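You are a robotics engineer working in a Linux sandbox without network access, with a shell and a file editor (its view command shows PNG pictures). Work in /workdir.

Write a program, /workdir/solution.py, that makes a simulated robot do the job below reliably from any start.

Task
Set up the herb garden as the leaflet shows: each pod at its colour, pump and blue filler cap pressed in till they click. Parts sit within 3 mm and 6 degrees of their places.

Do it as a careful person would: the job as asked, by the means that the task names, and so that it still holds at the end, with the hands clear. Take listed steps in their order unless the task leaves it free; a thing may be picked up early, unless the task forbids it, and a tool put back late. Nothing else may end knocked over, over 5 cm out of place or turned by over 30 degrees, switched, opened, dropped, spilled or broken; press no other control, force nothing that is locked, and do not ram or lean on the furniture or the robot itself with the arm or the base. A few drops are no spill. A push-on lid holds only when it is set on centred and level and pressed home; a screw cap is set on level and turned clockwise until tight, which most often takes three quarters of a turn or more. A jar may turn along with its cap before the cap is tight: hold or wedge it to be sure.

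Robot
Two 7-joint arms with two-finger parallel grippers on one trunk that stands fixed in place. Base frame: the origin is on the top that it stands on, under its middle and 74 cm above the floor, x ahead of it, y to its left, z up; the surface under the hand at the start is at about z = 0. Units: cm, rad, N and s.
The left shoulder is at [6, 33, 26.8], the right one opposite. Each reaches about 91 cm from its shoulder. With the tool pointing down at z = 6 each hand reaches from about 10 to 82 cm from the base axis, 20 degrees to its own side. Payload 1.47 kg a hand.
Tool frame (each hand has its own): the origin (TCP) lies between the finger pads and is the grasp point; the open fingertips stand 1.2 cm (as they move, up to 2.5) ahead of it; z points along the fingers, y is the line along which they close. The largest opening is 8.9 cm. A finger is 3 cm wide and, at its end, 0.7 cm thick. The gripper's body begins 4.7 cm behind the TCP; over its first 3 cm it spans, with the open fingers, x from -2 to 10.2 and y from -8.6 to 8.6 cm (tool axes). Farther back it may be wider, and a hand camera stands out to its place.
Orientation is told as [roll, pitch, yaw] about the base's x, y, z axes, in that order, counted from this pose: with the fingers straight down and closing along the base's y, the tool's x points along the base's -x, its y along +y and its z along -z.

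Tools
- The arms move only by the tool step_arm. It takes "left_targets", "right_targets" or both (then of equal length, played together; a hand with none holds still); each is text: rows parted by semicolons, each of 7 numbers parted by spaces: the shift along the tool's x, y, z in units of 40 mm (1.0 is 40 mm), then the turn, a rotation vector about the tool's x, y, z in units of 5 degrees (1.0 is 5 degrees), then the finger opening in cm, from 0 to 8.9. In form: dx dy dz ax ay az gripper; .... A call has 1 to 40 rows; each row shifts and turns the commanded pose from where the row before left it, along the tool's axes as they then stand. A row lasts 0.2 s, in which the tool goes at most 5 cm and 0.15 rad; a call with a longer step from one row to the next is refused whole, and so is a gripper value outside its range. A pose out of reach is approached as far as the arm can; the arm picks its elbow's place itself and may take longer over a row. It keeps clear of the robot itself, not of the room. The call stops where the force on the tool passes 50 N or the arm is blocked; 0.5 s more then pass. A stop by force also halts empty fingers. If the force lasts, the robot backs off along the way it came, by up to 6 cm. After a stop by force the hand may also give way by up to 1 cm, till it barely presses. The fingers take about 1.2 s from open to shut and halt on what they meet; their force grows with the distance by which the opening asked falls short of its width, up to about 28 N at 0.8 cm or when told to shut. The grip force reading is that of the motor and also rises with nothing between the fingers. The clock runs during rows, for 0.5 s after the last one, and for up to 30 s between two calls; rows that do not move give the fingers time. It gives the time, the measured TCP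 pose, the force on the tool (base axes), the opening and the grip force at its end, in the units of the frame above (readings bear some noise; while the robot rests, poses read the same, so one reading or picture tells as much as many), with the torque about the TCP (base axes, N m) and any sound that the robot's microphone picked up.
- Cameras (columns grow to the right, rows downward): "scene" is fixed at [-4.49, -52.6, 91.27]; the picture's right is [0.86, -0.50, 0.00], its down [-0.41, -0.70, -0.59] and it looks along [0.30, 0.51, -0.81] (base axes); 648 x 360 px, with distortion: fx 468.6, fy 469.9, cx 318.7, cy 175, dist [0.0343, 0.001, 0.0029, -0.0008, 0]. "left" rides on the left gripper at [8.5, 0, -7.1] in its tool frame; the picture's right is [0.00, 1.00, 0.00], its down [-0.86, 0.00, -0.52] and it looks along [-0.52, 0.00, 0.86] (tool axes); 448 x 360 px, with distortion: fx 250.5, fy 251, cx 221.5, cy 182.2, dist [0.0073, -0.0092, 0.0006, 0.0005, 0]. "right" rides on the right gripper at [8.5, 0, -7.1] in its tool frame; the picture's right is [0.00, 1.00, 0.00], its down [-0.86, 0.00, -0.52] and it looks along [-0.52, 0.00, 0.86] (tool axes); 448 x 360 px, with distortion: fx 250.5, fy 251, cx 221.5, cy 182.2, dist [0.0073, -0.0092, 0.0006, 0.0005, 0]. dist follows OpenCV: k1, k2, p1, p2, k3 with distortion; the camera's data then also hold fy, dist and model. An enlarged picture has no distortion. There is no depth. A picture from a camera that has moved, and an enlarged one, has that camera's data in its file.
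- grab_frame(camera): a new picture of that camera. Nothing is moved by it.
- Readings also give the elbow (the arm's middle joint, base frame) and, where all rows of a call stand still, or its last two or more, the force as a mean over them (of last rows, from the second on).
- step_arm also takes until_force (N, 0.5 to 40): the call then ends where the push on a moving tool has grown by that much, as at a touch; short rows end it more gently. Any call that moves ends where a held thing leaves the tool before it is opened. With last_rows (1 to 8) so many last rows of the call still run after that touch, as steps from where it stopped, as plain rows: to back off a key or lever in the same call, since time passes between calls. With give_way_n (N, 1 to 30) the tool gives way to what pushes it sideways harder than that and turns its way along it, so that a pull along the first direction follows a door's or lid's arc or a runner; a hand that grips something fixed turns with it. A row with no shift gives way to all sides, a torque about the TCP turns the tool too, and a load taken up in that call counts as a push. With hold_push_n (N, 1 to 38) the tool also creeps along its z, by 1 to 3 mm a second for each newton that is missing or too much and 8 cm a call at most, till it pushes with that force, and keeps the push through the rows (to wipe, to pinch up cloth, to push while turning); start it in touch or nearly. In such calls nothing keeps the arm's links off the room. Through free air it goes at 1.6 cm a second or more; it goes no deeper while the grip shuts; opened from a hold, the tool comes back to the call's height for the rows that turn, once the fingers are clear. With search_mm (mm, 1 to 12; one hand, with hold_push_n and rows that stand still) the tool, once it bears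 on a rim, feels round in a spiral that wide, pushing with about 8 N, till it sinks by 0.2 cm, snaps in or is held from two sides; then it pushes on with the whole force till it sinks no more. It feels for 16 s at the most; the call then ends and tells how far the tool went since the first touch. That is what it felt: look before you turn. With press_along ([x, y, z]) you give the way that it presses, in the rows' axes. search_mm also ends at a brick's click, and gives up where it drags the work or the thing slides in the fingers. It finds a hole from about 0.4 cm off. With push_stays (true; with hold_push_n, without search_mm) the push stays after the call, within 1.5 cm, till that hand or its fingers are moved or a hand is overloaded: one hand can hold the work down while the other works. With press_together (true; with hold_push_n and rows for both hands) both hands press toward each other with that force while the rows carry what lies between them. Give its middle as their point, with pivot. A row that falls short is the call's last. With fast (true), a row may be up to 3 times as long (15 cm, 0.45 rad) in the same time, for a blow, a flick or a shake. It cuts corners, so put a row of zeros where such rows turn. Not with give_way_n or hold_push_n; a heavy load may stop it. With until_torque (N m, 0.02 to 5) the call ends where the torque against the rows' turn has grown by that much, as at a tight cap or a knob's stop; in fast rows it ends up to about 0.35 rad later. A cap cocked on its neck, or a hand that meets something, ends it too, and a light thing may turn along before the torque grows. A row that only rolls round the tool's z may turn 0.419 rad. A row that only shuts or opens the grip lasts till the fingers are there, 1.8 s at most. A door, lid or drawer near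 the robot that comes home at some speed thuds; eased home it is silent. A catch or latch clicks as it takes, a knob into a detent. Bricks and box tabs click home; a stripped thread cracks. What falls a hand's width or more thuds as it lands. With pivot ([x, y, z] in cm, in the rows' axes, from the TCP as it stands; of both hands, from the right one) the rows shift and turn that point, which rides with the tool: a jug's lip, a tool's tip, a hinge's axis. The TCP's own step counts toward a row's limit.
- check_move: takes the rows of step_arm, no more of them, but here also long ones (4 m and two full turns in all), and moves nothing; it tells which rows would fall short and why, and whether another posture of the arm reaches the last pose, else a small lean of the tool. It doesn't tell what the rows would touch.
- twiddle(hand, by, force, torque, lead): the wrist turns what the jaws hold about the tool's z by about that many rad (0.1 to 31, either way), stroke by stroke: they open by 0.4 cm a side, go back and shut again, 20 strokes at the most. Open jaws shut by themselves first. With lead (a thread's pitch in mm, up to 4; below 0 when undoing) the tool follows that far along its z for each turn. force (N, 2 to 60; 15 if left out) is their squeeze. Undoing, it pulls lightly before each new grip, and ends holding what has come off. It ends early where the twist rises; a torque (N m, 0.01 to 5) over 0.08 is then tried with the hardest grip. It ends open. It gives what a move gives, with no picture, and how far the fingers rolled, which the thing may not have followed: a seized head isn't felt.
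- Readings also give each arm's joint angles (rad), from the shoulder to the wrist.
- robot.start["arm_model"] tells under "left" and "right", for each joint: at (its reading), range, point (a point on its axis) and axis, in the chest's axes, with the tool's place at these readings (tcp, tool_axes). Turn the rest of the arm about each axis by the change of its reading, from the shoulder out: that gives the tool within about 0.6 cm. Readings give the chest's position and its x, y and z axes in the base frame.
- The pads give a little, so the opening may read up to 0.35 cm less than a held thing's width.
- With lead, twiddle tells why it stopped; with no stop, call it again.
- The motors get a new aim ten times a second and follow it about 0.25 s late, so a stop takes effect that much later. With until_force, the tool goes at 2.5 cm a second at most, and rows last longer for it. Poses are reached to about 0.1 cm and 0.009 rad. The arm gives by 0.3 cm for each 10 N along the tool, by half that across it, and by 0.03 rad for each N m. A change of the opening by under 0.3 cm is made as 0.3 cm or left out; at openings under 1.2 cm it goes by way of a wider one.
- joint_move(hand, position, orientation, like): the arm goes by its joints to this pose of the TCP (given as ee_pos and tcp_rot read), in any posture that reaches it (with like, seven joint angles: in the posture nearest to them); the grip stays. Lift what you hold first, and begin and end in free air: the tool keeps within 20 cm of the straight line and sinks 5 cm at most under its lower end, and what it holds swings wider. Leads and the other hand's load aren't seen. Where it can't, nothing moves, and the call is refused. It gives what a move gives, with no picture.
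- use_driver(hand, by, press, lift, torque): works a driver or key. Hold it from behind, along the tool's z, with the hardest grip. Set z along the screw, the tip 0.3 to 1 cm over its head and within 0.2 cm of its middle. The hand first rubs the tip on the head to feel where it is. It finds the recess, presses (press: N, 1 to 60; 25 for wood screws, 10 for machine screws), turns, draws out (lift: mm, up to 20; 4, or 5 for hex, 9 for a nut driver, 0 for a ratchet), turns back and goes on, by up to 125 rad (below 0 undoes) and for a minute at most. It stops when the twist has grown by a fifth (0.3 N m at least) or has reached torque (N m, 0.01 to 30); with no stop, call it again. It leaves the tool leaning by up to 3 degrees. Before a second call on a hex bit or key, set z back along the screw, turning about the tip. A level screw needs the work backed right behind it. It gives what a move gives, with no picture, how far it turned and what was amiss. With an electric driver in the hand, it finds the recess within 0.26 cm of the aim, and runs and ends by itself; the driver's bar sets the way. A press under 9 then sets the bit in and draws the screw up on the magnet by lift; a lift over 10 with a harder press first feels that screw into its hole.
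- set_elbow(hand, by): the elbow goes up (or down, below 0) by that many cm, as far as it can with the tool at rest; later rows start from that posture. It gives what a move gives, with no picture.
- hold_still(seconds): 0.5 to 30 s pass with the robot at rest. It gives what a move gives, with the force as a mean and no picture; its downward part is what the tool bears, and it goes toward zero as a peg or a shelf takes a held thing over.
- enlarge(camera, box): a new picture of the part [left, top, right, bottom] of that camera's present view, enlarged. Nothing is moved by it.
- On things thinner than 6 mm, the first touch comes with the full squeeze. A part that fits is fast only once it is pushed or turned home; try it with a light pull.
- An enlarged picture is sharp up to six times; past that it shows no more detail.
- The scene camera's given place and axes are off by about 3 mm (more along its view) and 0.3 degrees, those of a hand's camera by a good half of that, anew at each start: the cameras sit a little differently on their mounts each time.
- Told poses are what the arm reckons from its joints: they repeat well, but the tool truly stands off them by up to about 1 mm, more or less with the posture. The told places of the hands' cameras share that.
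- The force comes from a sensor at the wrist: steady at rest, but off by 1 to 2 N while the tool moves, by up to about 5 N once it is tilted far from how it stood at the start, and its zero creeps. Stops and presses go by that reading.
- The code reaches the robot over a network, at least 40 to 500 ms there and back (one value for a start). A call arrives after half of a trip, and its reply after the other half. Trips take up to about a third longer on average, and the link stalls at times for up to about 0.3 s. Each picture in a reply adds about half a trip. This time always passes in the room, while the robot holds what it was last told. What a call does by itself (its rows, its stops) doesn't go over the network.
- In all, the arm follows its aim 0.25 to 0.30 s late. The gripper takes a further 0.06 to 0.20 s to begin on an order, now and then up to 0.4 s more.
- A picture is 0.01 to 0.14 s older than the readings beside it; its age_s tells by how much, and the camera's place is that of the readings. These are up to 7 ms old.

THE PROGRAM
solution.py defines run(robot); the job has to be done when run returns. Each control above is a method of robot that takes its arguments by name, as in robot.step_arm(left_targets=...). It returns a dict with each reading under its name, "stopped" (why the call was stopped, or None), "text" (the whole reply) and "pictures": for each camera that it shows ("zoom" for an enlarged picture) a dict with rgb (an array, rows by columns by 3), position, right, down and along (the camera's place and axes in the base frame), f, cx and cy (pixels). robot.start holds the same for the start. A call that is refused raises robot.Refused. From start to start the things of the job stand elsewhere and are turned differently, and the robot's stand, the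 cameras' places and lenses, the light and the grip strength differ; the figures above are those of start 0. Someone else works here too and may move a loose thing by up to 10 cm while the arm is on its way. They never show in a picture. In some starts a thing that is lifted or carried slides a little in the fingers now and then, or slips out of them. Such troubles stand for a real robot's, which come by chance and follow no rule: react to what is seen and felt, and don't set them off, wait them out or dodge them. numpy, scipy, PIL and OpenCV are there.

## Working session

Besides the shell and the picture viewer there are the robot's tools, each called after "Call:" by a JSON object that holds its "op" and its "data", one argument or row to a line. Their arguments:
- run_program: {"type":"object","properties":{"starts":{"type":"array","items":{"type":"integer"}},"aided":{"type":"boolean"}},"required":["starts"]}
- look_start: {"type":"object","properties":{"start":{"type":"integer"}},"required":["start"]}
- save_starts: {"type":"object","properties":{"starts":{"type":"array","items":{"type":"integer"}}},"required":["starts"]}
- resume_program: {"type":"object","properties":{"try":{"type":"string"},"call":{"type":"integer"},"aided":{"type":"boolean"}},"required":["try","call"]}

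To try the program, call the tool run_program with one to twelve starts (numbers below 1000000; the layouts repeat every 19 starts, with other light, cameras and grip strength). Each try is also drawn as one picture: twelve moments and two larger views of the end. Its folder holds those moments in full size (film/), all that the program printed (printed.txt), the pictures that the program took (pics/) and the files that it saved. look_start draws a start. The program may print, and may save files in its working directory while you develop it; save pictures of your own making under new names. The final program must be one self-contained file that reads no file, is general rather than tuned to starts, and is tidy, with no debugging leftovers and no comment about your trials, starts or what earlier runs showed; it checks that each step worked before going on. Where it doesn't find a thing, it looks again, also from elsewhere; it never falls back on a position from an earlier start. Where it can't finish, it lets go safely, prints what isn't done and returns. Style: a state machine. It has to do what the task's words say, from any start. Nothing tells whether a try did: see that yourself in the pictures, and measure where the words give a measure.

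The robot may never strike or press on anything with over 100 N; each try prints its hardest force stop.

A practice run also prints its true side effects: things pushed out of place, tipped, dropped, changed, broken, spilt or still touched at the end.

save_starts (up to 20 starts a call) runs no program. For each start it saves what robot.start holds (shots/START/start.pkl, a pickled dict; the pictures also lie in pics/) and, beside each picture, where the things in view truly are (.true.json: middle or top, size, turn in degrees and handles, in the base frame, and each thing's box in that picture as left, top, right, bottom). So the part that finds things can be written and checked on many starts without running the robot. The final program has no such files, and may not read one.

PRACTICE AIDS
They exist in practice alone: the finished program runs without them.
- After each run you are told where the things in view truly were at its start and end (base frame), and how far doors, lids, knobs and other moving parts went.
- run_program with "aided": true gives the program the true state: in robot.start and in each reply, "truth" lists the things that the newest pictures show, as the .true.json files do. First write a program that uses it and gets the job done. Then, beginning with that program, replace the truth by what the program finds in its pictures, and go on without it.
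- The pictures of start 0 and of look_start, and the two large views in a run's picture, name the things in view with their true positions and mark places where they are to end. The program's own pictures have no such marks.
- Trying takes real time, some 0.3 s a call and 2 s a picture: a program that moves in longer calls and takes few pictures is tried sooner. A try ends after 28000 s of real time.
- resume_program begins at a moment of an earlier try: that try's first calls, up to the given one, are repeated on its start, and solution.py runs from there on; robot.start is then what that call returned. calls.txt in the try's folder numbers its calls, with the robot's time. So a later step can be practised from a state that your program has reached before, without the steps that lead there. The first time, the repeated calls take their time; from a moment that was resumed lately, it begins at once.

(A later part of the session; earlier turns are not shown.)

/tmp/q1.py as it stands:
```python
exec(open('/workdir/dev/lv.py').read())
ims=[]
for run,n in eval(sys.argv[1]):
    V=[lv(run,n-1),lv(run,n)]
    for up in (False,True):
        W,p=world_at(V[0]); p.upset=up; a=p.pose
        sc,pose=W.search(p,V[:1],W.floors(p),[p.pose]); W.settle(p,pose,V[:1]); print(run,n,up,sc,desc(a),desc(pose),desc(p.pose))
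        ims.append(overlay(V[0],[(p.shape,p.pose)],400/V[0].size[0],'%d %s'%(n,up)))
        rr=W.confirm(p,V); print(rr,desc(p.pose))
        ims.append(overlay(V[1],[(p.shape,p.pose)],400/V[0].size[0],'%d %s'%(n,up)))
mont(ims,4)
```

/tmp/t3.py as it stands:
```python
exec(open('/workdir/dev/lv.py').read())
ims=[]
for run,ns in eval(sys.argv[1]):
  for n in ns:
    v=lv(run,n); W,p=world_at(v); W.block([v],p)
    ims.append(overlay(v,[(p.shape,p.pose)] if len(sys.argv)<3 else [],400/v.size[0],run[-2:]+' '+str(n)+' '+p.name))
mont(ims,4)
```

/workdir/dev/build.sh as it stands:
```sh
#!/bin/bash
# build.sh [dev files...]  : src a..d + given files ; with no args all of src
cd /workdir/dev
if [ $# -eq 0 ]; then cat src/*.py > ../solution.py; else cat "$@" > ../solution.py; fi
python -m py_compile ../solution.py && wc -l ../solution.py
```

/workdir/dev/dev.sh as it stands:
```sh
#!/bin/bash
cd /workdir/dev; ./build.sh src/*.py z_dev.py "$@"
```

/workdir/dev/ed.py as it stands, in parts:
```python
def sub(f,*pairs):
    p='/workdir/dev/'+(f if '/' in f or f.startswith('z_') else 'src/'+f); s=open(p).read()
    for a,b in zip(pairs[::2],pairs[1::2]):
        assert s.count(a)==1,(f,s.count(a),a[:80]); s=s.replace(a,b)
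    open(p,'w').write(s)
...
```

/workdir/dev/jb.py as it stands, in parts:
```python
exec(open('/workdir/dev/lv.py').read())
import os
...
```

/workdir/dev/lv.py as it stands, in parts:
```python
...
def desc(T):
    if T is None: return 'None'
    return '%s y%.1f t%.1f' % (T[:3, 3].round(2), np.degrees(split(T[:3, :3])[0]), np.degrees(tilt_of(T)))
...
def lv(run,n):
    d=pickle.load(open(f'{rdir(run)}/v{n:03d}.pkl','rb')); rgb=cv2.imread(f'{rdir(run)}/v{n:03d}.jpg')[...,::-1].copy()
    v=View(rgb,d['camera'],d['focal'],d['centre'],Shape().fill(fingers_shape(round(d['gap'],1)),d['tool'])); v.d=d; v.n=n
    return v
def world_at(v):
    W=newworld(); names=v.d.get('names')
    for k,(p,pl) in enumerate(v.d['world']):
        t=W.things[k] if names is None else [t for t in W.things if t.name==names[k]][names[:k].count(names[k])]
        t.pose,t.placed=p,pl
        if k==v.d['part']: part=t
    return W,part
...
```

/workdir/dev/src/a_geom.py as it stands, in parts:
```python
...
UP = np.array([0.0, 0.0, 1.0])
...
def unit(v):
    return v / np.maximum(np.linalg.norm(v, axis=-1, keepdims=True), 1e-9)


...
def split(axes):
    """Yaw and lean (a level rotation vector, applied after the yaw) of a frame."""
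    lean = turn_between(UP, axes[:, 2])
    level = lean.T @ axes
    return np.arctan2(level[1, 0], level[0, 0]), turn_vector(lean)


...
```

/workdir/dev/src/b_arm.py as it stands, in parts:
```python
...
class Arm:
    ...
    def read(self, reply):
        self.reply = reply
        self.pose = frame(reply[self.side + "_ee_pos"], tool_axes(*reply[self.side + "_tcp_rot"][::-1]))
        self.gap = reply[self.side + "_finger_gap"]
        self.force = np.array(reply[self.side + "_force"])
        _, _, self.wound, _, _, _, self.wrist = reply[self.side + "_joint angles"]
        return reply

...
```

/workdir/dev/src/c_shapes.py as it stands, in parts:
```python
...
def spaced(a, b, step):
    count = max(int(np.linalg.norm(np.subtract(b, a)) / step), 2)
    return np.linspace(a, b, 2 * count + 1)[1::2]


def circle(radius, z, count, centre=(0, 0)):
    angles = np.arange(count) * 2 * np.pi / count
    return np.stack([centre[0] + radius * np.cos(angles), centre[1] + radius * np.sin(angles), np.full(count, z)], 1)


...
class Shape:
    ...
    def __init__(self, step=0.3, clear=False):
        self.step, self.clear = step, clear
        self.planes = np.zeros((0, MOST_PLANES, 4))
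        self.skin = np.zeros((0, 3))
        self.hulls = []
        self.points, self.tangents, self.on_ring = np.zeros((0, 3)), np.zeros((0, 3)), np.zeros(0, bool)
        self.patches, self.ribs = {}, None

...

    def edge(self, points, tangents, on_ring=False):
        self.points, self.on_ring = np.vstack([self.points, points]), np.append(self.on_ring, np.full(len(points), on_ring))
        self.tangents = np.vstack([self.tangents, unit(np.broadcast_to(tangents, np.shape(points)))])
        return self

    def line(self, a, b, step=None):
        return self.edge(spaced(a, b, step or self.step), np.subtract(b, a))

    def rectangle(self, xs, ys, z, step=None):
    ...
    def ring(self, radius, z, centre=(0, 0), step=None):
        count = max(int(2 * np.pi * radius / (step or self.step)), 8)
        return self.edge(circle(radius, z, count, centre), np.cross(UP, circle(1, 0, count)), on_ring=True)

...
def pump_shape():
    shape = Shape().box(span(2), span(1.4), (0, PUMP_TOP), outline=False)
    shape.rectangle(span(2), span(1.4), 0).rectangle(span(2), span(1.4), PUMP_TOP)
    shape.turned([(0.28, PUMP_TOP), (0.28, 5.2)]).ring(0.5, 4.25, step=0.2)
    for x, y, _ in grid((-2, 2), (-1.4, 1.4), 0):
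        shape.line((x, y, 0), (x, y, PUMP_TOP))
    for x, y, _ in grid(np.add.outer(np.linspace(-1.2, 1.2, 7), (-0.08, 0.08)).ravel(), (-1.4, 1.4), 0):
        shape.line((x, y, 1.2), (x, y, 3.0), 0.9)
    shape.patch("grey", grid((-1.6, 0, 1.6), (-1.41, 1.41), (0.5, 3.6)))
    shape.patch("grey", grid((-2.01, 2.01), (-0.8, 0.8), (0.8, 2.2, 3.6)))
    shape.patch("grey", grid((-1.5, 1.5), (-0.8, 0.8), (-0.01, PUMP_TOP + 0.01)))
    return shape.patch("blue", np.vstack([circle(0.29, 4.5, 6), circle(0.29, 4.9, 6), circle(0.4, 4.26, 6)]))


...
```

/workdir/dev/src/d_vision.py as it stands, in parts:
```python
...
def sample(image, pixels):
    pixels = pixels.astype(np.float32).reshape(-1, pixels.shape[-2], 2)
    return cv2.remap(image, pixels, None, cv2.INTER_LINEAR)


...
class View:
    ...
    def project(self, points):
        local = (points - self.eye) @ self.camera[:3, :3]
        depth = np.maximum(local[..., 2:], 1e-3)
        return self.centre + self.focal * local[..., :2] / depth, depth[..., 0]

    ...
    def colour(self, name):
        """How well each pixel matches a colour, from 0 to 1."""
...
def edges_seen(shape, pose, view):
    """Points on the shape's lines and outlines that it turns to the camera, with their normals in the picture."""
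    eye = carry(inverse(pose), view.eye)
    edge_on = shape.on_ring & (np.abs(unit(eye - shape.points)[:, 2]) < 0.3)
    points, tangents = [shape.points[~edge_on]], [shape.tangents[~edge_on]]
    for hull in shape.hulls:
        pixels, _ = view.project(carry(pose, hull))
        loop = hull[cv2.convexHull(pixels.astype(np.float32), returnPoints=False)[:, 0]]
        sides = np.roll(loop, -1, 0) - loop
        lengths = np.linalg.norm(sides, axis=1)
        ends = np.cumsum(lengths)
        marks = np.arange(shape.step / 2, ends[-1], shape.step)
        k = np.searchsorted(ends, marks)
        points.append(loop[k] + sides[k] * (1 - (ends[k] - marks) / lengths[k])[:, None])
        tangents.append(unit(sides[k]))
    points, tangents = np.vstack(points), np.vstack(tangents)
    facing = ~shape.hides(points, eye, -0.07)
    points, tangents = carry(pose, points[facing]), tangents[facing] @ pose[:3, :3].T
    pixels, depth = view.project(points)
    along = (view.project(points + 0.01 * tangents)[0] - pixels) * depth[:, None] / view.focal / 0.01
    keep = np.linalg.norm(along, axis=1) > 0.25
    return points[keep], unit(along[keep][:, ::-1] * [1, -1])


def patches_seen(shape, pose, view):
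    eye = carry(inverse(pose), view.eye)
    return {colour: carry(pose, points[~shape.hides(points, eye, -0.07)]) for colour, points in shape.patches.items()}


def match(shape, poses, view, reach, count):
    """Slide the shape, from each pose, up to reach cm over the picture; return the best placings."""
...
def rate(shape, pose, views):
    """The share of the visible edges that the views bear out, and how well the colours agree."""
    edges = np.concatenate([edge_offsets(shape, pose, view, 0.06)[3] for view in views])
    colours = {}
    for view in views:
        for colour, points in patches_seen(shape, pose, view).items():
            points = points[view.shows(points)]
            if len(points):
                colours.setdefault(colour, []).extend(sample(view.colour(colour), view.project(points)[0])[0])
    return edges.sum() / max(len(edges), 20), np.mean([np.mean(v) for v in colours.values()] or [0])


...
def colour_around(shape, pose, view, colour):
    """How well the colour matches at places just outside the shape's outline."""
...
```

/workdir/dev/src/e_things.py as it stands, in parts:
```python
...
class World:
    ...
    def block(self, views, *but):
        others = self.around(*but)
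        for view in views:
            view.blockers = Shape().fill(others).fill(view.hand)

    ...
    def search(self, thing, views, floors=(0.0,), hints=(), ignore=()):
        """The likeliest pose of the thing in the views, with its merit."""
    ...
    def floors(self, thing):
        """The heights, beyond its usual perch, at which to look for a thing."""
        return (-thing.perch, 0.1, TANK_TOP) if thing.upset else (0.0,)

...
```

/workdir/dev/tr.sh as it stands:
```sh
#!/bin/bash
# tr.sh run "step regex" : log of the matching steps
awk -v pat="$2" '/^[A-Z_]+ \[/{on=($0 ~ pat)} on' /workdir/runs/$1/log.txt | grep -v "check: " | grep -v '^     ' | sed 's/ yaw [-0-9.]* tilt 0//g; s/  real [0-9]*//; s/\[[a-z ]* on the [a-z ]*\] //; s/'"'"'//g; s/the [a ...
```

View /tmp/a.png

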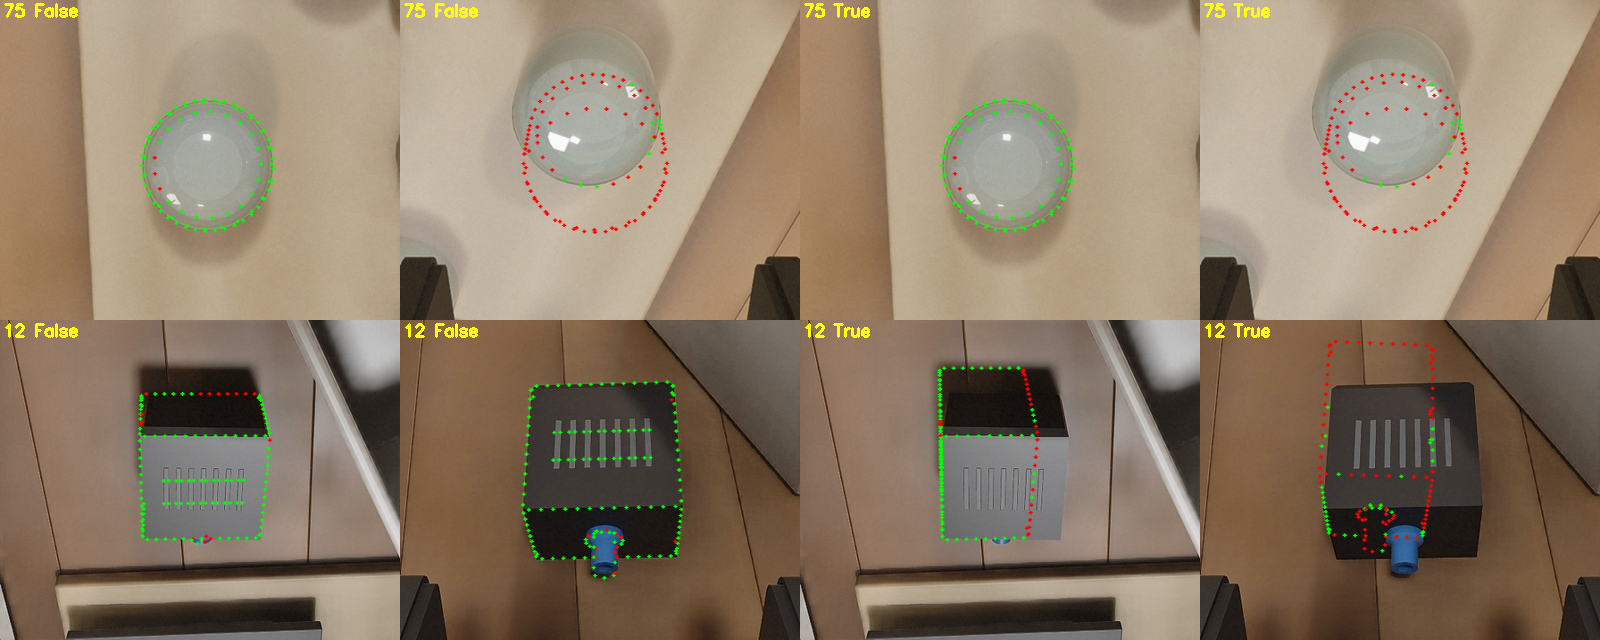

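```bash
cd /workdir/dev; cat > /tmp/e.py <<'EOF'
exec(open('/workdir/dev/ed.py').read())
sub('c_shapes.py',
'self.points, self.tangents, self.on_ring = np.zeros((0, 3)), np.zeros((0, 3)), np.zeros(0, bool)','self.points, self.tangents, self.faces = np.zeros((3, 0, 3))',
'''    def edge(self, points, tangents, on_ring=False):
        self.points, self.on_ring = np.vstack([self.points, points]), np.append(self.on_ring, np.full(len(points), on_ring))
''','''    def edge(self, points, tangents, face=0.0):
        """face: the normal of the flat face on which the edge is drawn, if it is."""
        self.points = np.vstack([self.points, points])
        self.faces = np.vstack([self.faces, np.broadcast_to(face, np.shape(points))])
''',
'''    def line(self, a, b, step=None):
        return self.edge(spaced(a, b, step or self.step), np.subtract(b, a))
''','''    def line(self, a, b, step=None, face=0.0):
        return self.edge(spaced(a, b, step or self.step), np.subtract(b, a), face)
''',
'circle(1, 0, count)), on_ring=True)','circle(1, 0, count)), UP)',
'shape.line((x, y, 1.2), (x, y, 3.0), 0.9)','shape.line((x, y, 1.2), (x, y, 3.0), 0.9, (0, 1, 0))')
sub('d_vision.py','edge_on = shape.on_ring & (np.abs(unit(eye - shape.points)[:, 2]) < 0.3)','edge_on = shape.faces.any(1) & (np.abs((unit(eye - shape.points) * shape.faces).sum(1)) < 0.3)',
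'''    return edges.sum() / max(len(edges), 20), np.mean([np.mean(v) for v in colours.values()] or [0])
''','''    shares = np.array([min(len(values), 8) for values in colours.values()])
    return edges.sum() / max(len(edges), 20), shares @ [np.mean(values) for values in colours.values()] / max(shares.sum(), 1)
''')
EOF
python /tmp/e.py; OMP_NUM_THREADS=1 python /tmp/q1.py "[('022_start46',12)]"; sleep 200; tail -n +30 /tmp/s2.out; pgrep -fa "/tmp/s[12].py"
```

```text
022_start46 12 False 0.5025009213653617 [40.1   9.29  1.65] y174.6 t90.7 [40.03  9.31  1.69] y177.0 t93.2 [40.03  9.3   1.69] y175.7 t93.3
True [39.95  9.44  1.48] y179.4 t91.2
022_start46 12 True 0.5413955894271404 [40.1   9.29  1.65] y174.6 t90.7 [40.57  8.54  2.24] y82.9 t96.9 [40.58  8.58  2.17] y83.1 t97.0
False [40.6   8.68  1.97] y83.0 t97.0
24 50 62 dome True True 0.67 [0.58 0.56] t11 t15
24 50 87 cap True True 0.97 [0.85 0.64] t91 t91
24 50 96 post True True 0.95 [0.68 0.39] t0 t0
24 54 6 pump True True 0.38 [0.24 0.64] t98 t96
24 54 15 deck True True 0.92 [0.66 0.63] t4 t4
24 54 61 dome True True 0.86 [0.66 0.65] t0 t15
24 54 62 dome True True 0.84 [0.68 0.65] t16 t16
24 54 68 dome True True 0.74 [0.64 0.65] t16 t18
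24 55 63 dome True True 0.89 [0.6  0.61] t8 t0
24 56 66 dome True True 0.83 [0.63 0.54] t0 t17
24 56 67 dome True True 0.80 [0.65 0.67] t19 t19
24 56 72 dome True True 0.92 [0.71 0.6 ] t0 t14
24 56 73 dome True True 0.79 [0.57 0.75] t13 t16
pump 29 [0.75 0.55 0.59 1.54] [0.38 0.24 0.13 0.9 ]
deck 13 [ 0.91  0.66  0.58 21.87] [0.84 0.57 0.27 9.92]
pod 48 [1.15 0.84 0.76 0.78] [0.8  0.59 0.58 0.69]
cone 48 [1.13 0.81 0.72 0.84] [0.94 0.39 0.58 0.65]
dome 60 [0.84 0.62 0.56 0.98] [0.63 0.42 0.06 0.82]
cap 15 [0.97 0.69 0.77 0.9 ] [0.62 0.4  0.54 0.8 ]
post 12 [0.69 0.48 0.44 8.19] [0.49 0.35 0.39 3.61]
hood 12 [ 0.6   0.42  0.62 12.75] [0.43 0.32 0.35 5.85]
```

```bash
cd /workdir/dev; cat > /tmp/q2.py <<'EOF'
exec(open('/workdir/dev/lv.py').read())
for run,n in [('022_start46',11),('024_start54',5)]:
  V=[lv(run,n-1),lv(run,n)]
  for vs in (V[1:],V[:1],V):
    for up in (False,True):
        W,p=world_at(vs[-1]); p.upset=up; a=p.pose
        sc,pose=W.search(p,vs,W.floors(p),[p.pose]); W.block(vs,p)
        alike = np.concatenate([colour_around(p.shape, pose, view, 'grey') for view in vs])
        cols={c:sample(v.colour(c),v.project(pts)[0])[0].round(1) for v in vs[-1:] for c,pts in patches_seen(p.shape,pose,v).items() if len(pts)}
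        print(run,[v.n for v in vs],up,'%.2f'%sc,desc(pose),np.array(rate(p.shape,pose,vs)),'alike %.2f'%alike.mean(),{c:(len(x),x.mean().round(2)) for c,x in cols.items()})
EOF
OMP_NUM_THREADS=1 python /tmp/q2.py
```

```text
022_start46 [11] False 0.50 [40.03  9.31  1.69] y177.0 t93.2 [0.73 0.5 ] alike 0.20 {'grey': (14, np.float32(0.61)), 'blue': (2, np.float32(0.0))}
022_start46 [11] True 0.54 [40.57  8.54  2.24] y82.9 t96.9 [0.67 0.62] alike 0.16 {'grey': (18, np.float32(0.63))}
022_start46 [10] False 0.50 [40.04  9.28  1.84] y177.3 t94.0 [0.64 0.5 ] alike 0.00 {'grey': (16, np.float32(0.58)), 'blue': (13, np.float32(0.42))}
022_start46 [10] True 0.50 [40.04  9.28  1.84] y177.3 t94.0 [0.64 0.5 ] alike 0.00 {'grey': (16, np.float32(0.58)), 'blue': (13, np.float32(0.42))}
022_start46 [10, 11] False 0.50 [40.04  9.28  1.73] y177.5 t93.2 [0.69 0.48] alike 0.10 {'grey': (14, np.float32(0.6)), 'blue': (2, np.float32(0.0))}
022_start46 [10, 11] True 0.50 [40.04  9.29  1.72] y177.4 t93.2 [0.69 0.48] alike 0.10 {'grey': (14, np.float32(0.61)), 'blue': (2, np.float32(0.0))}
024_start54 [5] False 0.38 [29.48 49.3   2.19] y-128.8 t98.3 [0.62 0.28] alike 0.00 {'grey': (16, np.float32(0.21)), 'blue': (13, np.float32(0.37))}
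024_start54 [5] True 0.38 [29.48 49.3   2.19] y-128.8 t98.1 [0.62 0.29] alike 0.00 {'grey': (16, np.float32(0.21)), 'blue': (13, np.float32(0.38))}
024_start54 [4] False 0.68 [29.47 49.34  2.27] y-129.6 t101.1 [0.8  0.66] alike 0.11 {'grey': (16, np.float32(0.56)), 'blue': (10, np.float32(0.76))}
024_start54 [4] True 0.69 [29.47 49.34  2.26] y-129.5 t101.2 [0.8  0.66] alike 0.11 {'grey': (16, np.float32(0.56)), 'blue': (10, np.float32(0.76))}
024_start54 [4, 5] False 0.49 [29.47 49.33  2.31] y-128.8 t100.2 [0.67 0.46] alike 0.06 {'grey': (16, np.float32(0.19)), 'blue': (13, np.float32(0.37))}
024_start54 [4, 5] True 0.49 [29.47 49.33  2.31] y-128.8 t100.2 [0.67 0.46] alike 0.06 {'grey': (16, np.float32(0.19)), 'blue': (13, np.float32(0.37))}
```

```bash
cd /workdir/dev; ./dev.sh; grep -c "DROP" ../solution.py; rm -rf /tmp/src_026; cp -r src /tmp/src_026; df -h /workdir | tail -1
```

```text
1997 ../solution.py
0
/dev/vda        252G  3.2G   78G   4% /
```

Call:
{"op": "run_program", "data": {
  "starts": [100,101,102,103]
}}

```text
start 100: the program ran to its end; ended at 883 s after 522 calls; force stops 0; side effects: none; picture: runs/026_start100/film.png
truly, at the start (base frame, cm): herb garden tank middle [39.2, -3.3, 3.6], turned -97.0 degrees; garden deck middle [44.3, 26.1, 2.8], turned -93.0 degrees; green basil pod middle [39.4, -22.2, 3.1], turned -93.0 degrees; seeded peat cone middle [34.8, -21.3, 3.1], turned -175.0 degrees; sprouting dome middle [24.3, -16.7, 1.9], turned 162.0 degrees; purple thyme pod middle [39.0, -27.8, 3.1], turned -93.0 degrees; seeded peat cone middle [32.9, -29.9, 3.1], turned 156.0 degrees; sprouting dome middle [24.1, -26.9, 2.3], turned -93.0 degrees; yellow chives pod middle [38.7, -33.4, 3.1], turned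 -93.0 degrees; seeded peat cone middle [33.2, -34.3, 3.1], turned 177.0 degrees; sprouting dome middle [24.0, -37.2, 2.3], turned -171.0 degrees; red chilli pod middle [38.4, -38.9, 3.1], turned -93.0 degrees; seeded peat cone middle [30.9, -38.5, 3.1], turned -93.0 degrees; sprouting dome middle [42.3, -46.3, 1.9], turned 96.0 degrees; lamp post middle [33.3, 18.8, 8.0], turned -93.0 degrees; grow lamp hood middle [29.2, 27.0, 3.0], turned -93.0 degrees
truly, at the end (base frame, cm): herb garden tank middle [36.3, -2.6, 3.6], turned -96.0 degrees; garden deck middle [35.1, -2.5, 8.2], turned -95.0 degrees; green basil pod middle [34.4, 6.4, 7.0], turned -98.0 degrees; seeded peat cone middle [34.0, 0.5, 7.6], turned 179.0 degrees; sprouting dome middle [32.7, -10.9, 10.0], turned 171.0 degrees; purple thyme pod middle [33.9, 0.6, 7.0], turned -83.0 degrees; seeded peat cone middle [32.8, -11.0, 7.6], turned 144.0 degrees; sprouting dome middle [33.9, 0.6, 10.0], turned -99.0 degrees; yellow chives pod middle [33.3, -5.1, 7.0], turned -102.0 degrees; seeded peat cone middle [33.3, -5.1, 7.6], turned 172.0 degrees; sprouting dome middle [33.3, -5.0, 10.0], turned -151.0 degrees; red chilli pod middle [32.7, -10.9, 7.0], turned -96.0 degrees; seeded peat cone middle [34.4, 6.5, 7.6], turned -100.0 degrees; sprouting dome middle [34.5, 6.3, 10.0], turned 80.0 degrees; lamp post middle [41.1, -3.1, 12.0], turned -96.0 degrees; grow lamp hood middle [36.5, -2.7, 18.0], turned -96.0 degrees
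deck on the tank: it does not go in
deck on the tank: it does not go in
deck on the tank: it does not go in
The herb garden is set up.

start 101: the program ran to its end; ended at 1027 s after 522 calls; force stops 0; side effects: none; picture: runs/026_start101/film.png
truly, at the start (base frame, cm): herb garden tank middle [39.7, -7.3, 3.6], turned -176.0 degrees; garden deck middle [43.5, 27.8, 2.8], turned -88.0 degrees; green basil pod middle [43.4, -21.3, 3.1], turned -87.0 degrees; seeded peat cone middle [38.5, -22.4, 3.1], turned -177.0 degrees; sprouting dome middle [22.9, -21.3, 1.9], turned 158.0 degrees; purple thyme pod middle [43.7, -26.9, 3.1], turned -87.0 degrees; seeded peat cone middle [38.6, -27.1, 3.1], turned 56.0 degrees; sprouting dome middle [28.7, -27.6, 2.3], turned -87.0 degrees; yellow chives pod middle [44.0, -32.4, 3.1], turned -87.0 degrees; seeded peat cone middle [36.5, -32.8, 3.1], turned -87.0 degrees; sprouting dome middle [32.8, -19.9, 2.3], turned -103.0 degrees; red chilli pod middle [44.3, -38.0, 3.1], turned -87.0 degrees; seeded peat cone middle [36.8, -38.4, 3.1], turned -87.0 degrees; sprouting dome middle [44.3, -45.1, 2.3], turned -156.0 degrees; lamp post middle [33.3, 19.4, 8.0], turned -88.0 degrees; grow lamp hood middle [28.4, 27.3, 3.0], turned -88.0 degrees
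truly, at the end (base frame, cm): herb garden tank middle [39.7, -7.3, 3.6], turned -176.0 degrees; garden deck middle [39.5, -6.2, 8.2], turned -176.0 degrees; green basil pod middle [48.2, -4.0, 7.0], turned -84.0 degrees; seeded peat cone middle [36.6, -4.7, 7.6], turned -175.0 degrees; sprouting dome middle [42.3, -4.4, 10.0], turned -154.0 degrees; purple thyme pod middle [42.3, -4.4, 7.0], turned -102.0 degrees; seeded peat cone middle [30.8, -5.1, 7.6], turned 57.0 degrees; sprouting dome middle [36.7, -4.8, 10.0], turned -86.0 degrees; yellow chives pod middle [36.6, -4.7, 7.0], turned -68.0 degrees; sprouting dome middle [30.9, -5.1, 10.0], turned -105.0 degrees; red chilli pod middle [30.8, -5.1, 7.0], turned -68.0 degrees; seeded peat cone middle [48.3, -4.0, 7.6], turned -84.0 degrees; sprouting dome middle [48.2, -4.0, 10.0], turned -145.0 degrees; lamp post middle [40.0, -12.1, 12.0], turned 4.0 degrees; grow lamp hood middle [39.7, -7.5, 18.0], turned -176.0 degrees; blue filler cap middle [31.0, -9.4, 8.1], turned 158.0 degrees
pump on the tank: the fingers missed the pump
pump on the tank: it is not where it was
The herb garden is set up.

start 102: the program ran to its end; ended at 956 s after 505 calls; force stops 0; side effects: none; picture: runs/026_start102/film.png
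truly, at the start (base frame, cm): herb garden tank middle [37.8, -5.2, 3.6], turned 82.0 degrees; garden deck middle [46.7, 24.2, 2.8], turned -95.0 degrees; green basil pod middle [40.2, -24.4, 3.1], turned -95.0 degrees; seeded peat cone middle [34.5, -25.8, 3.1], turned -144.0 degrees; sprouting dome middle [24.8, -18.6, 1.9], turned 161.0 degrees; purple thyme pod middle [39.7, -30.0, 3.1], turned -95.0 degrees; seeded peat cone middle [32.3, -29.4, 3.1], turned -95.0 degrees; sprouting dome middle [24.8, -28.8, 2.3], turned -95.0 degrees; yellow chives pod middle [39.3, -35.6, 3.1], turned -95.0 degrees; seeded peat cone middle [31.8, -35.0, 3.1], turned -95.0 degrees; sprouting dome middle [25.7, -37.6, 2.3], turned -162.0 degrees; red chilli pod middle [38.8, -41.2, 3.1], turned -95.0 degrees; seeded peat cone middle [31.3, -40.6, 3.1], turned -95.0 degrees; sprouting dome middle [35.4, -46.4, 2.3], turned 89.0 degrees; lamp post middle [35.6, 17.2, 8.0], turned -95.0 degrees; grow lamp hood middle [31.7, 25.5, 3.0], turned -95.0 degrees
truly, at the end (base frame, cm): herb garden tank middle [37.8, -5.2, 3.6], turned 82.0 degrees; garden deck middle [39.1, -5.4, 8.2], turned 82.0 degrees; green basil pod middle [39.5, -14.3, 7.0], turned -88.0 degrees; seeded peat cone middle [40.3, -8.6, 7.6], turned -173.0 degrees; sprouting dome middle [41.2, -2.7, 10.0], turned 124.0 degrees; purple thyme pod middle [40.3, -8.6, 7.0], turned -88.0 degrees; sprouting dome middle [39.5, -14.2, 10.0], turned -99.0 degrees; yellow chives pod middle [41.1, -2.8, 7.0], turned -118.0 degrees; seeded peat cone middle [41.9, 3.1, 7.6], turned -93.0 degrees; sprouting dome middle [40.3, -8.6, 10.0], turned -163.0 degrees; red chilli pod middle [41.9, 3.0, 7.0], turned -101.0 degrees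; seeded peat cone middle [39.6, -14.3, 7.6], turned -106.0 degrees; sprouting dome middle [41.9, 3.0, 10.0], turned 82.0 degrees; lamp post middle [33.1, -4.5, 12.0], turned -98.0 degrees; grow lamp hood middle [37.6, -5.2, 18.0], turned 82.0 degrees; blue filler cap middle [37.6, 3.6, 8.1], turned -179.0 degrees
The herb garden is set up.

start 103: the program ran to its end; ended at 894 s after 498 calls; force stops 0; side effects: none; picture: runs/026_start103/film.png
truly, at the start (base frame, cm): herb garden tank middle [26.7, 0.6, 3.6], turned -151.0 degrees; garden deck middle [39.6, 30.5, 2.8], turned -87.0 degrees; green basil pod middle [40.3, -17.7, 3.1], turned -87.0 degrees; seeded peat cone middle [32.8, -18.2, 3.1], turned -87.0 degrees; sprouting dome middle [21.4, -16.8, 2.1], turned -102.0 degrees; purple thyme pod middle [40.6, -23.3, 3.1], turned -87.0 degrees; seeded peat cone middle [35.6, -22.3, 3.1], turned -28.0 degrees; sprouting dome middle [21.0, -26.4, 2.1], turned 7.0 degrees; yellow chives pod middle [41.0, -28.9, 3.1], turned -87.0 degrees; seeded peat cone middle [33.5, -29.3, 3.1], turned -87.0 degrees; sprouting dome middle [27.2, -32.5, 2.3], turned -148.0 degrees; red chilli pod middle [41.3, -34.5, 3.1], turned -87.0 degrees; seeded peat cone middle [33.8, -34.9, 3.1], turned -87.0 degrees; sprouting dome middle [22.2, -42.9, 1.9], turned -180.0 degrees; lamp post middle [29.6, 21.9, 8.0], turned -87.0 degrees; grow lamp hood middle [24.5, 29.7, 3.0], turned -87.0 degrees
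truly, at the end (base frame, cm): herb garden tank middle [26.7, 0.6, 3.6], turned -151.0 degrees; garden deck middle [26.2, 1.7, 8.2], turned -152.0 degrees; green basil pod middle [33.2, 7.3, 7.0], turned -90.0 degrees; seeded peat cone middle [28.0, 4.5, 7.6], turned -97.0 degrees; sprouting dome middle [33.1, 7.2, 10.0], turned -75.0 degrees; purple thyme pod middle [28.0, 4.5, 7.0], turned -146.0 degrees; seeded peat cone middle [22.9, 1.6, 7.6], turned -25.0 degrees; sprouting dome middle [28.0, 4.6, 10.0], turned 9.0 degrees; yellow chives pod middle [23.0, 1.7, 7.0], turned -45.0 degrees; seeded peat cone middle [17.9, -1.0, 7.6], turned -94.0 degrees; sprouting dome middle [17.9, -1.1, 10.0], turned -148.0 degrees; red chilli pod middle [17.8, -1.0, 7.0], turned -88.0 degrees; seeded peat cone middle [33.2, 7.2, 7.6], turned -89.0 degrees; sprouting dome middle [23.0, 1.7, 10.0], turned 171.0 degrees; lamp post middle [29.1, -3.6, 12.0], turned -151.0 degrees; grow lamp hood middle [26.9, 0.5, 18.0], turned -151.0 degrees
pump on the tank: it is not where it was
The herb garden is set up.
```

```bash
cd /workdir/dev; ./tr.sh 026_start100 "deck on"; ./tr.sh 026_start101 "pump on" | grep -v "search v3" | head -40
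```

```text
INSPECT left call 50
 search v10 deck 0.90
 part [44.38 26.11 1.73] y-93.4 t0.0 
APPROACH left call 53
 confirm v11 deck True merit 0.65 [-0.04 -0.01 0.02] [-0. 0. -0.] 
 part [44.34 26.1 1.75] y-93.5 t0.0 
 grip to_seat True pitch 0 lean 0 twist -1.46 open 2.8 [0. 0. 1.73] w 1.2 cost 0.0
PICK left call 56
 gap 1.2 F before [0. 0. 0.1] after [-0.2 0.5 -1. ]
AIM left call 62
 follow v12 tank True merit 0.66 [-0.15 -0.04 0. ] [-0. 0. 0.]
 in hand v13 False merit 0.13 [0. 0. 0.] [0. 0. 0.]
 tank [37.98 -3.22 -0. ] y-96.9 t0.1 | part 
ALIGN left call 68
 in hand v14 True merit 0.15 [-0.01 0.04 -0.24] [-1.6 -1. -0.2]
 adjust v14 tank rate 0.91 [ 0. -0. 0.] [ 0. -0. -0.1] 
 tank [37.98 -3.23 -0. ] y-97.0 t0.1 | part 
INSERT left call 71
 #75 t128 {until_force: 5.0} [40.25 -3.44 11.18] F[-0.1 0.1 -0.4] gap 1.2 STOP | touch {}
 #76 t145 {hold_push_n: 10, search_mm: 4.0} [40.07 -3.57 11.01] F[9.6 0.8 6. ] gap 1.2 | {went: [-0.27, -0.1, -0.07]}
 #77 t147 {hold_push_n: 2} [39.8 -3.63 11.1 ] F[ 6.2 -0.3 -0.2] gap 1.2 | 
 !! TROUBLE Trouble it does not go in
RECOVER left call 77
 #78 t149 {} [39.45 -3.58 14.92] F[ 0.2 0.1 -1.6] gap 1.2 | 
AIM left call 78
 #80 t151 {} [31.57 -0.95 17.02] F[ 0.1 0. -1.3] gap 1.2 | 
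 follow v15 tank True merit 0.73 [-0.46 0.07 0. ] [-0. -0. -0.2]
 in hand v16 False merit 0.07 [0. 0. 0.] [0. 0. 0.]
 tank [37.53 -3.16 -0. ] y-97.2 t0.1 | part 
ALIGN left call 84
 in hand v17 True merit 0.17 [ 0.08 0.01 -0.24] [-0.4 1.9 1. ]
 adjust v17 tank rate 0.91 [ 0.03 -0.02 0. ] [ 0. 0. -0.] 
 tank [37.55 -3.18 -0. ] y-97.2 t0.1 | part 
INSERT left call 88
 #92 t162 {until_force: 5.0} [39.9 -3.37 11.14] F[-0.3 0.2 -0.7] gap 1.2 STOP | touch {}
 #93 t179 {hold_push_n: 10, search_mm: 4.0} [38.85 -3.35 10.93] F[ 8.4 -3.7 5. ] gap 1.2 | {went: [-1.1, 0.03, -0.1]}
 #94 t182 {hold_push_n: 2} [38.64 -3.1 10.95] F[ 5.7 -0.9 0.1] gap 1.2 | 
 !! TROUBLE Trouble it does not go in
RECOVER left call 94
 #95 t183 {} [38.27 -3.09 14.77] F[ 0.1 -0.2 -1.5] gap 1.2 | 
AIM left call 95
 #97 t186 {} [31.12 -0.82 16.84] F[-0.1 0.2 -1.5] gap 1.2 | 
 follow v18 tank True merit 0.74 [-1.28 0.11 0. ] [-0. -0. -0.5]
 in hand v19 False merit 0.05 [0. 0. 0.] [0. 0. 0.]
 tank [36.28 -3.07 -0. ] y-97.7 t0.1 | part 
ALIGN left call 101
 in hand v20 True merit 0.16 [-0.02 -0.01 -0.13] [-0. 0. -0.1]
 adjust v20 tank rate 0.91 [0. 0. 0.] [ 0. -0. -0.] 
 tank [36.28 -3.06 -0. ] y-97.8 t0.1 | part 
INSERT left call 105
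 #109 t196 {until_force: 5.0} [38.59 -3.28 11.07] F[-0.2 0.2 -0.7] gap 1.2 STOP | touch {}
 #110 t214 {hold_push_n: 10, search_mm: 4.0} [37.6 -2.85 10.71] F[ 8.4 -2.9 5.4] gap 1.2 | {went: [-1.06, 0.47, -0.2]}
 #111 t216 {hold_push_n: 2} [37.44 -2.62 10.73] F[ 6.4 -0.6 1.4] gap 1.2 | 
 !! TROUBLE Trouble it does not go in
RECOVER left call 111
 #112 t217 {} [37.07 -2.64 14.57] F[-0.2 0.1 -1.7] gap 1.2 | 
AIM left call 112
 tank [36.28 -3.06 -0. ] y-97.8 t0.1 | part 
SET_ASIDE left call 112
 #113 t222 {} [46.69 26.04 9.57] F[-0.1 0.5 -1.3] gap 1.2 | 
 in hand v21 True merit 0.15 [-0.02 -0.03 0.29] [ 2.8 1.2 -0. ]
 #115 t226 {until_force: 5.0} [46.78 25.93 4.93] F[0.5 0.4 0.4] gap 1.2 STOP | touch {}
 let go: errors [30.25 -5.44 0.08] F [0.5 0.4 0.4]
INSPECT left call 117
 search v22 deck 0.96
 cpu 56
 part [44.19 23.13 1.75] y-92.9 t0.0 
APPROACH left call 120
 confirm v23 deck True merit 0.70 [-0.01 -0.01 -0.05] [-0. 0. -0.] 
 part [44.18 23.13 1.7 ] y-92.9 t0.0 
 grip to_seat True pitch 0 lean 0 twist -1.38 open 2.8 [0. 0. 1.73] w 1.2 cost 0.0
PICK left call 123
 gap 1.2 F before [ 0. 0. -0.2] after [ 0.1 0.1 -1.5]
AIM left call 129
 follow v24 tank True merit 0.72 [-1.28 0.46 0. ] [-0. -0. 2.]
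 in hand v25 True merit 0.74 [ 0. 0.02 -0.03] [-0.1 -0.1 0.1]
 tank [35. -2.61 -0. ] y-95.7 t0.1 | part 
ALIGN left call 135
 in hand v26 True merit 0.76 [ 0.04 0. -0.06] [ 0. 0. -0.]
 adjust v26 tank rate 0.91 [ 0.04 -0. 0. ] [-0. 0. -0.] 
 tank [35.03 -2.61 -0. ] y-95.8 t0.1 | part 
INSERT left call 139
 #142 t292 {until_force: 5.0} [37.49 -2.82 10.57] F[-0.4 0.4 -0.1] gap 1.2 STOP | touch {}
 let go: errors [0. 0.02 0. ] F [-0.4 0.4 -0.1]
CHECK left call 144
 adjust v27 tank rate 0.94 [-0. 0.01 0. ] [-0. 0. 0.1] 
 seated v27 merit 0.68 
 seats? [ 0.03 -0.02 0. ]
SURVEY right call 0
 mount [ 0.06 0.06 -0.17] [ 0.02 -0.02 -0.05]
 mount [-0.07 0.12 0.12] [ 0.02 0.01 -0.11]
 search v4 cap 0.00
 search v5 cap 0.03
 search v6 cap 0.39
 cpu 27
INSPECT left call 47
 search v7 pump 0.81
 search v8 pump 0.79
 part [28.26 38. 2.27] y175.5 t93.0 
APPROACH left call 53
 confirm v9 pump True merit 0.69 [ 0. -0.01 -0. ] [ 1.3 -0.5 -0.1] 
 part [28.26 37.99 2.27] y175.0 t91.8 
 grip to_seat False pitch 30 lean 62 twist -2.54 open 5.6 [-0.7 0. 1.85] w 4.0 cost 0.8
PICK left call 56
 gap 4.0 F before [ 0.2 0.2 -0.2] after [-0.2 -0.4 -0.8]
SET_ASIDE left call 62
 in hand v10 True merit 0.38 [0.01 0.02 0.01] [-0.3 -1.4 0. ]
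 #66 t144 {until_force: 5.0} [16.89 -1.13 3.99] F[0.6 0.3 0.3] gap 4.0 STOP | touch {}
 let go: errors [24.86 -0.6 0.53] F [0.6 0.3 0.3]
INSPECT left call 68
 search v11 pump 0.93
 part [16.1 0.02 0.16] y33.6 t0.0 
APPROACH left call 71
 confirm v12 pump True merit 0.70 [ 0.01 0.01 -0.05] [ 0. -0. 0.2] 
 part [16.11 0.03 0.12] y33.7 t0.0 
 grip to_seat True pitch 0 lean 0 twist 0.29 open 5.6 [0. 0. 1.85] w 4.0 cost 0.0
PICK left call 74
 !! TROUBLE Trouble the fingers missed the pump
RECOVER left call 77
INSPECT left call 78
 #80 joint_move [ 0.62 -0.62 0.13 2.29 0.07 1.46 0.21] None
 search v13 pump 0.28
 !! TROUBLE Trouble it is not where it was
RECOVER left call 83
SURVEY left call 83
 search v14 pump 0.55
INSPECT right call 91
 search v15 pump 1.02
```

```bash
cd /workdir/dev; OMP_NUM_THREADS=1 python /tmp/t3.py "[('026_start100',(11,13,14,16,17,20,25,26))]"
```

```text
(no output)
```

View /tmp/a.png

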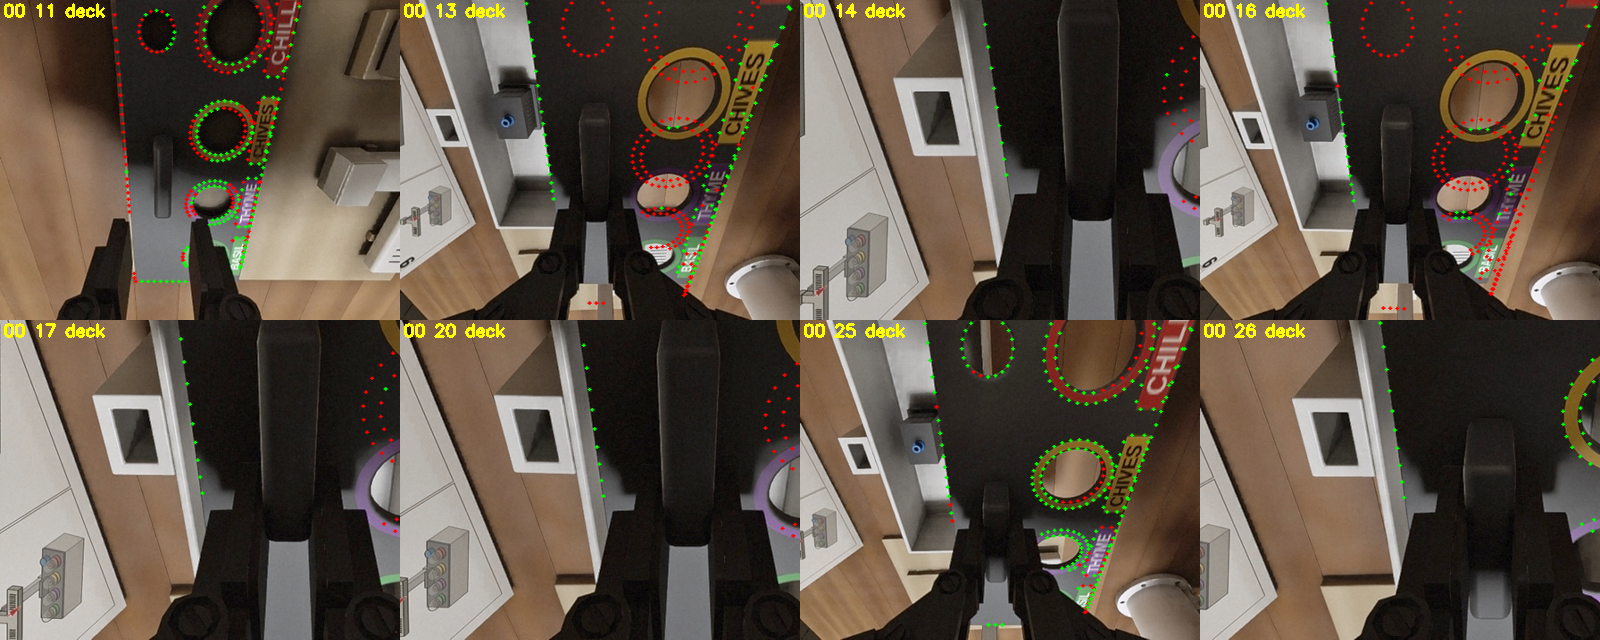

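```bash
cd /workdir/dev; cat > /tmp/q3.py <<'EOF'
import re,glob,collections,numpy as np
np.set_printoptions(precision=2,suppress=True,linewidth=200)
st=collections.defaultdict(list)
for r in sorted(glob.glob('/workdir/runs/02[1-9]*')):
    try: L=open(r+'/log.txt').read().splitlines()
    except: continue
    for l in L:
        m=re.match(r'([A-Z_]+) \[(.*) on the',l)
        if m: state,part=m.group(1),m.group(2).split()[-1]
        m=re.match(r'  in hand v(\d+) (\w+) merit ([\d.]+)',l)
        if m:
            st[part,state].append(float(m.group(3)))
            if m.group(2)=='False': print(r[-11:],state,part,l[:40])
for k,a in sorted(st.items()): print(k,len(a),np.percentile(a,[0,10,50]))
EOF
python /tmp/q3.py; cat /tmp/m1.py | head -30
```

```text
26_start100 AIM deck   in hand v13 False merit 0.13 [0. 0. 0.
26_start100 AIM deck   in hand v16 False merit 0.07 [0. 0. 0.
26_start100 AIM deck   in hand v19 False merit 0.05 [0. 0. 0.
('cap', 'AIM') 18 [0.34 0.37 0.51]
('cap', 'ALIGN') 18 [0.35 0.37 0.55]
('cap', 'SET_ASIDE') 3 [0.15 0.16 0.18]
('cone', 'AIM') 82 [0.3  0.48 0.59]
('cone', 'SET_ASIDE') 2 [0.4  0.43 0.53]
('deck', 'AIM') 24 [0.05 0.31 0.78]
('deck', 'ALIGN') 24 [0.15 0.32 0.79]
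('deck', 'SET_ASIDE') 4 [0.15 0.34 0.78]
('dome', 'AIM') 75 [0.34 0.47 0.55]
('hood', 'AIM') 20 [0.19 0.44 0.6 ]
('hood', 'ALIGN') 20 [0.25 0.27 0.4 ]
('pod', 'AIM') 84 [0.33 0.53 0.64]
('post', 'AIM') 18 [0.17 0.21 0.35]
('post', 'ALIGN') 18 [0.11 0.12 0.13]
('pump', 'AIM') 23 [0.25 0.26 0.34]
('pump', 'ALIGN') 23 [0.21 0.26 0.38]
('pump', 'SET_ASIDE') 28 [0.24 0.28 0.39]
exec(open('/workdir/dev/lv.py').read())
import re
_b=best; last=[0]
def best(p):
    r=_b(p); last[0]=r[0]; return r
stat={}
for r in sorted(sum((glob.glob('/workdir/runs/'+g) for g in sys.argv[1].split()),[])):
    run=r.split('/')[-1]
    for n,old in re.findall(r'in hand v(\d+) (.*)',open(r+'/log.txt').read()):
        v=lv(run,int(n)); W,p=world_at(v)
        h=Hand.__new__(Hand); h.world=W; h.pose=v.d['tool']; h.load=p; h.grip=Grip(inverse(p.pose)@h.pose,1,0); a=inverse(h.grip.pose)@frame(p.hold[0])
        h.measure_grip(v); b=inverse(h.grip.pose)@frame(p.hold[0]); d=b[:3,3]-a[:3,3]; w=np.degrees(turn_vector(b[:3,:3]@a[:3,:3].T))
        k=p.name.split()[-1]
        if k=="cap" and run=="017_start2": continue
        if np.linalg.norm(d)>.22 or np.linalg.norm(w)>3.5 or last[0]<.3: print(run[1:3],run[9:],n,k,'%.2f'%last[0],d,w.round(1),'| old',re.sub(r' +',' ',old[11:]))
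        else: stat.setdefault(k,[]).append([last[0],*d,*w])
for k,a in stat.items(): print(k,len(a),np.mean(a,0),np.std(a,0))
```

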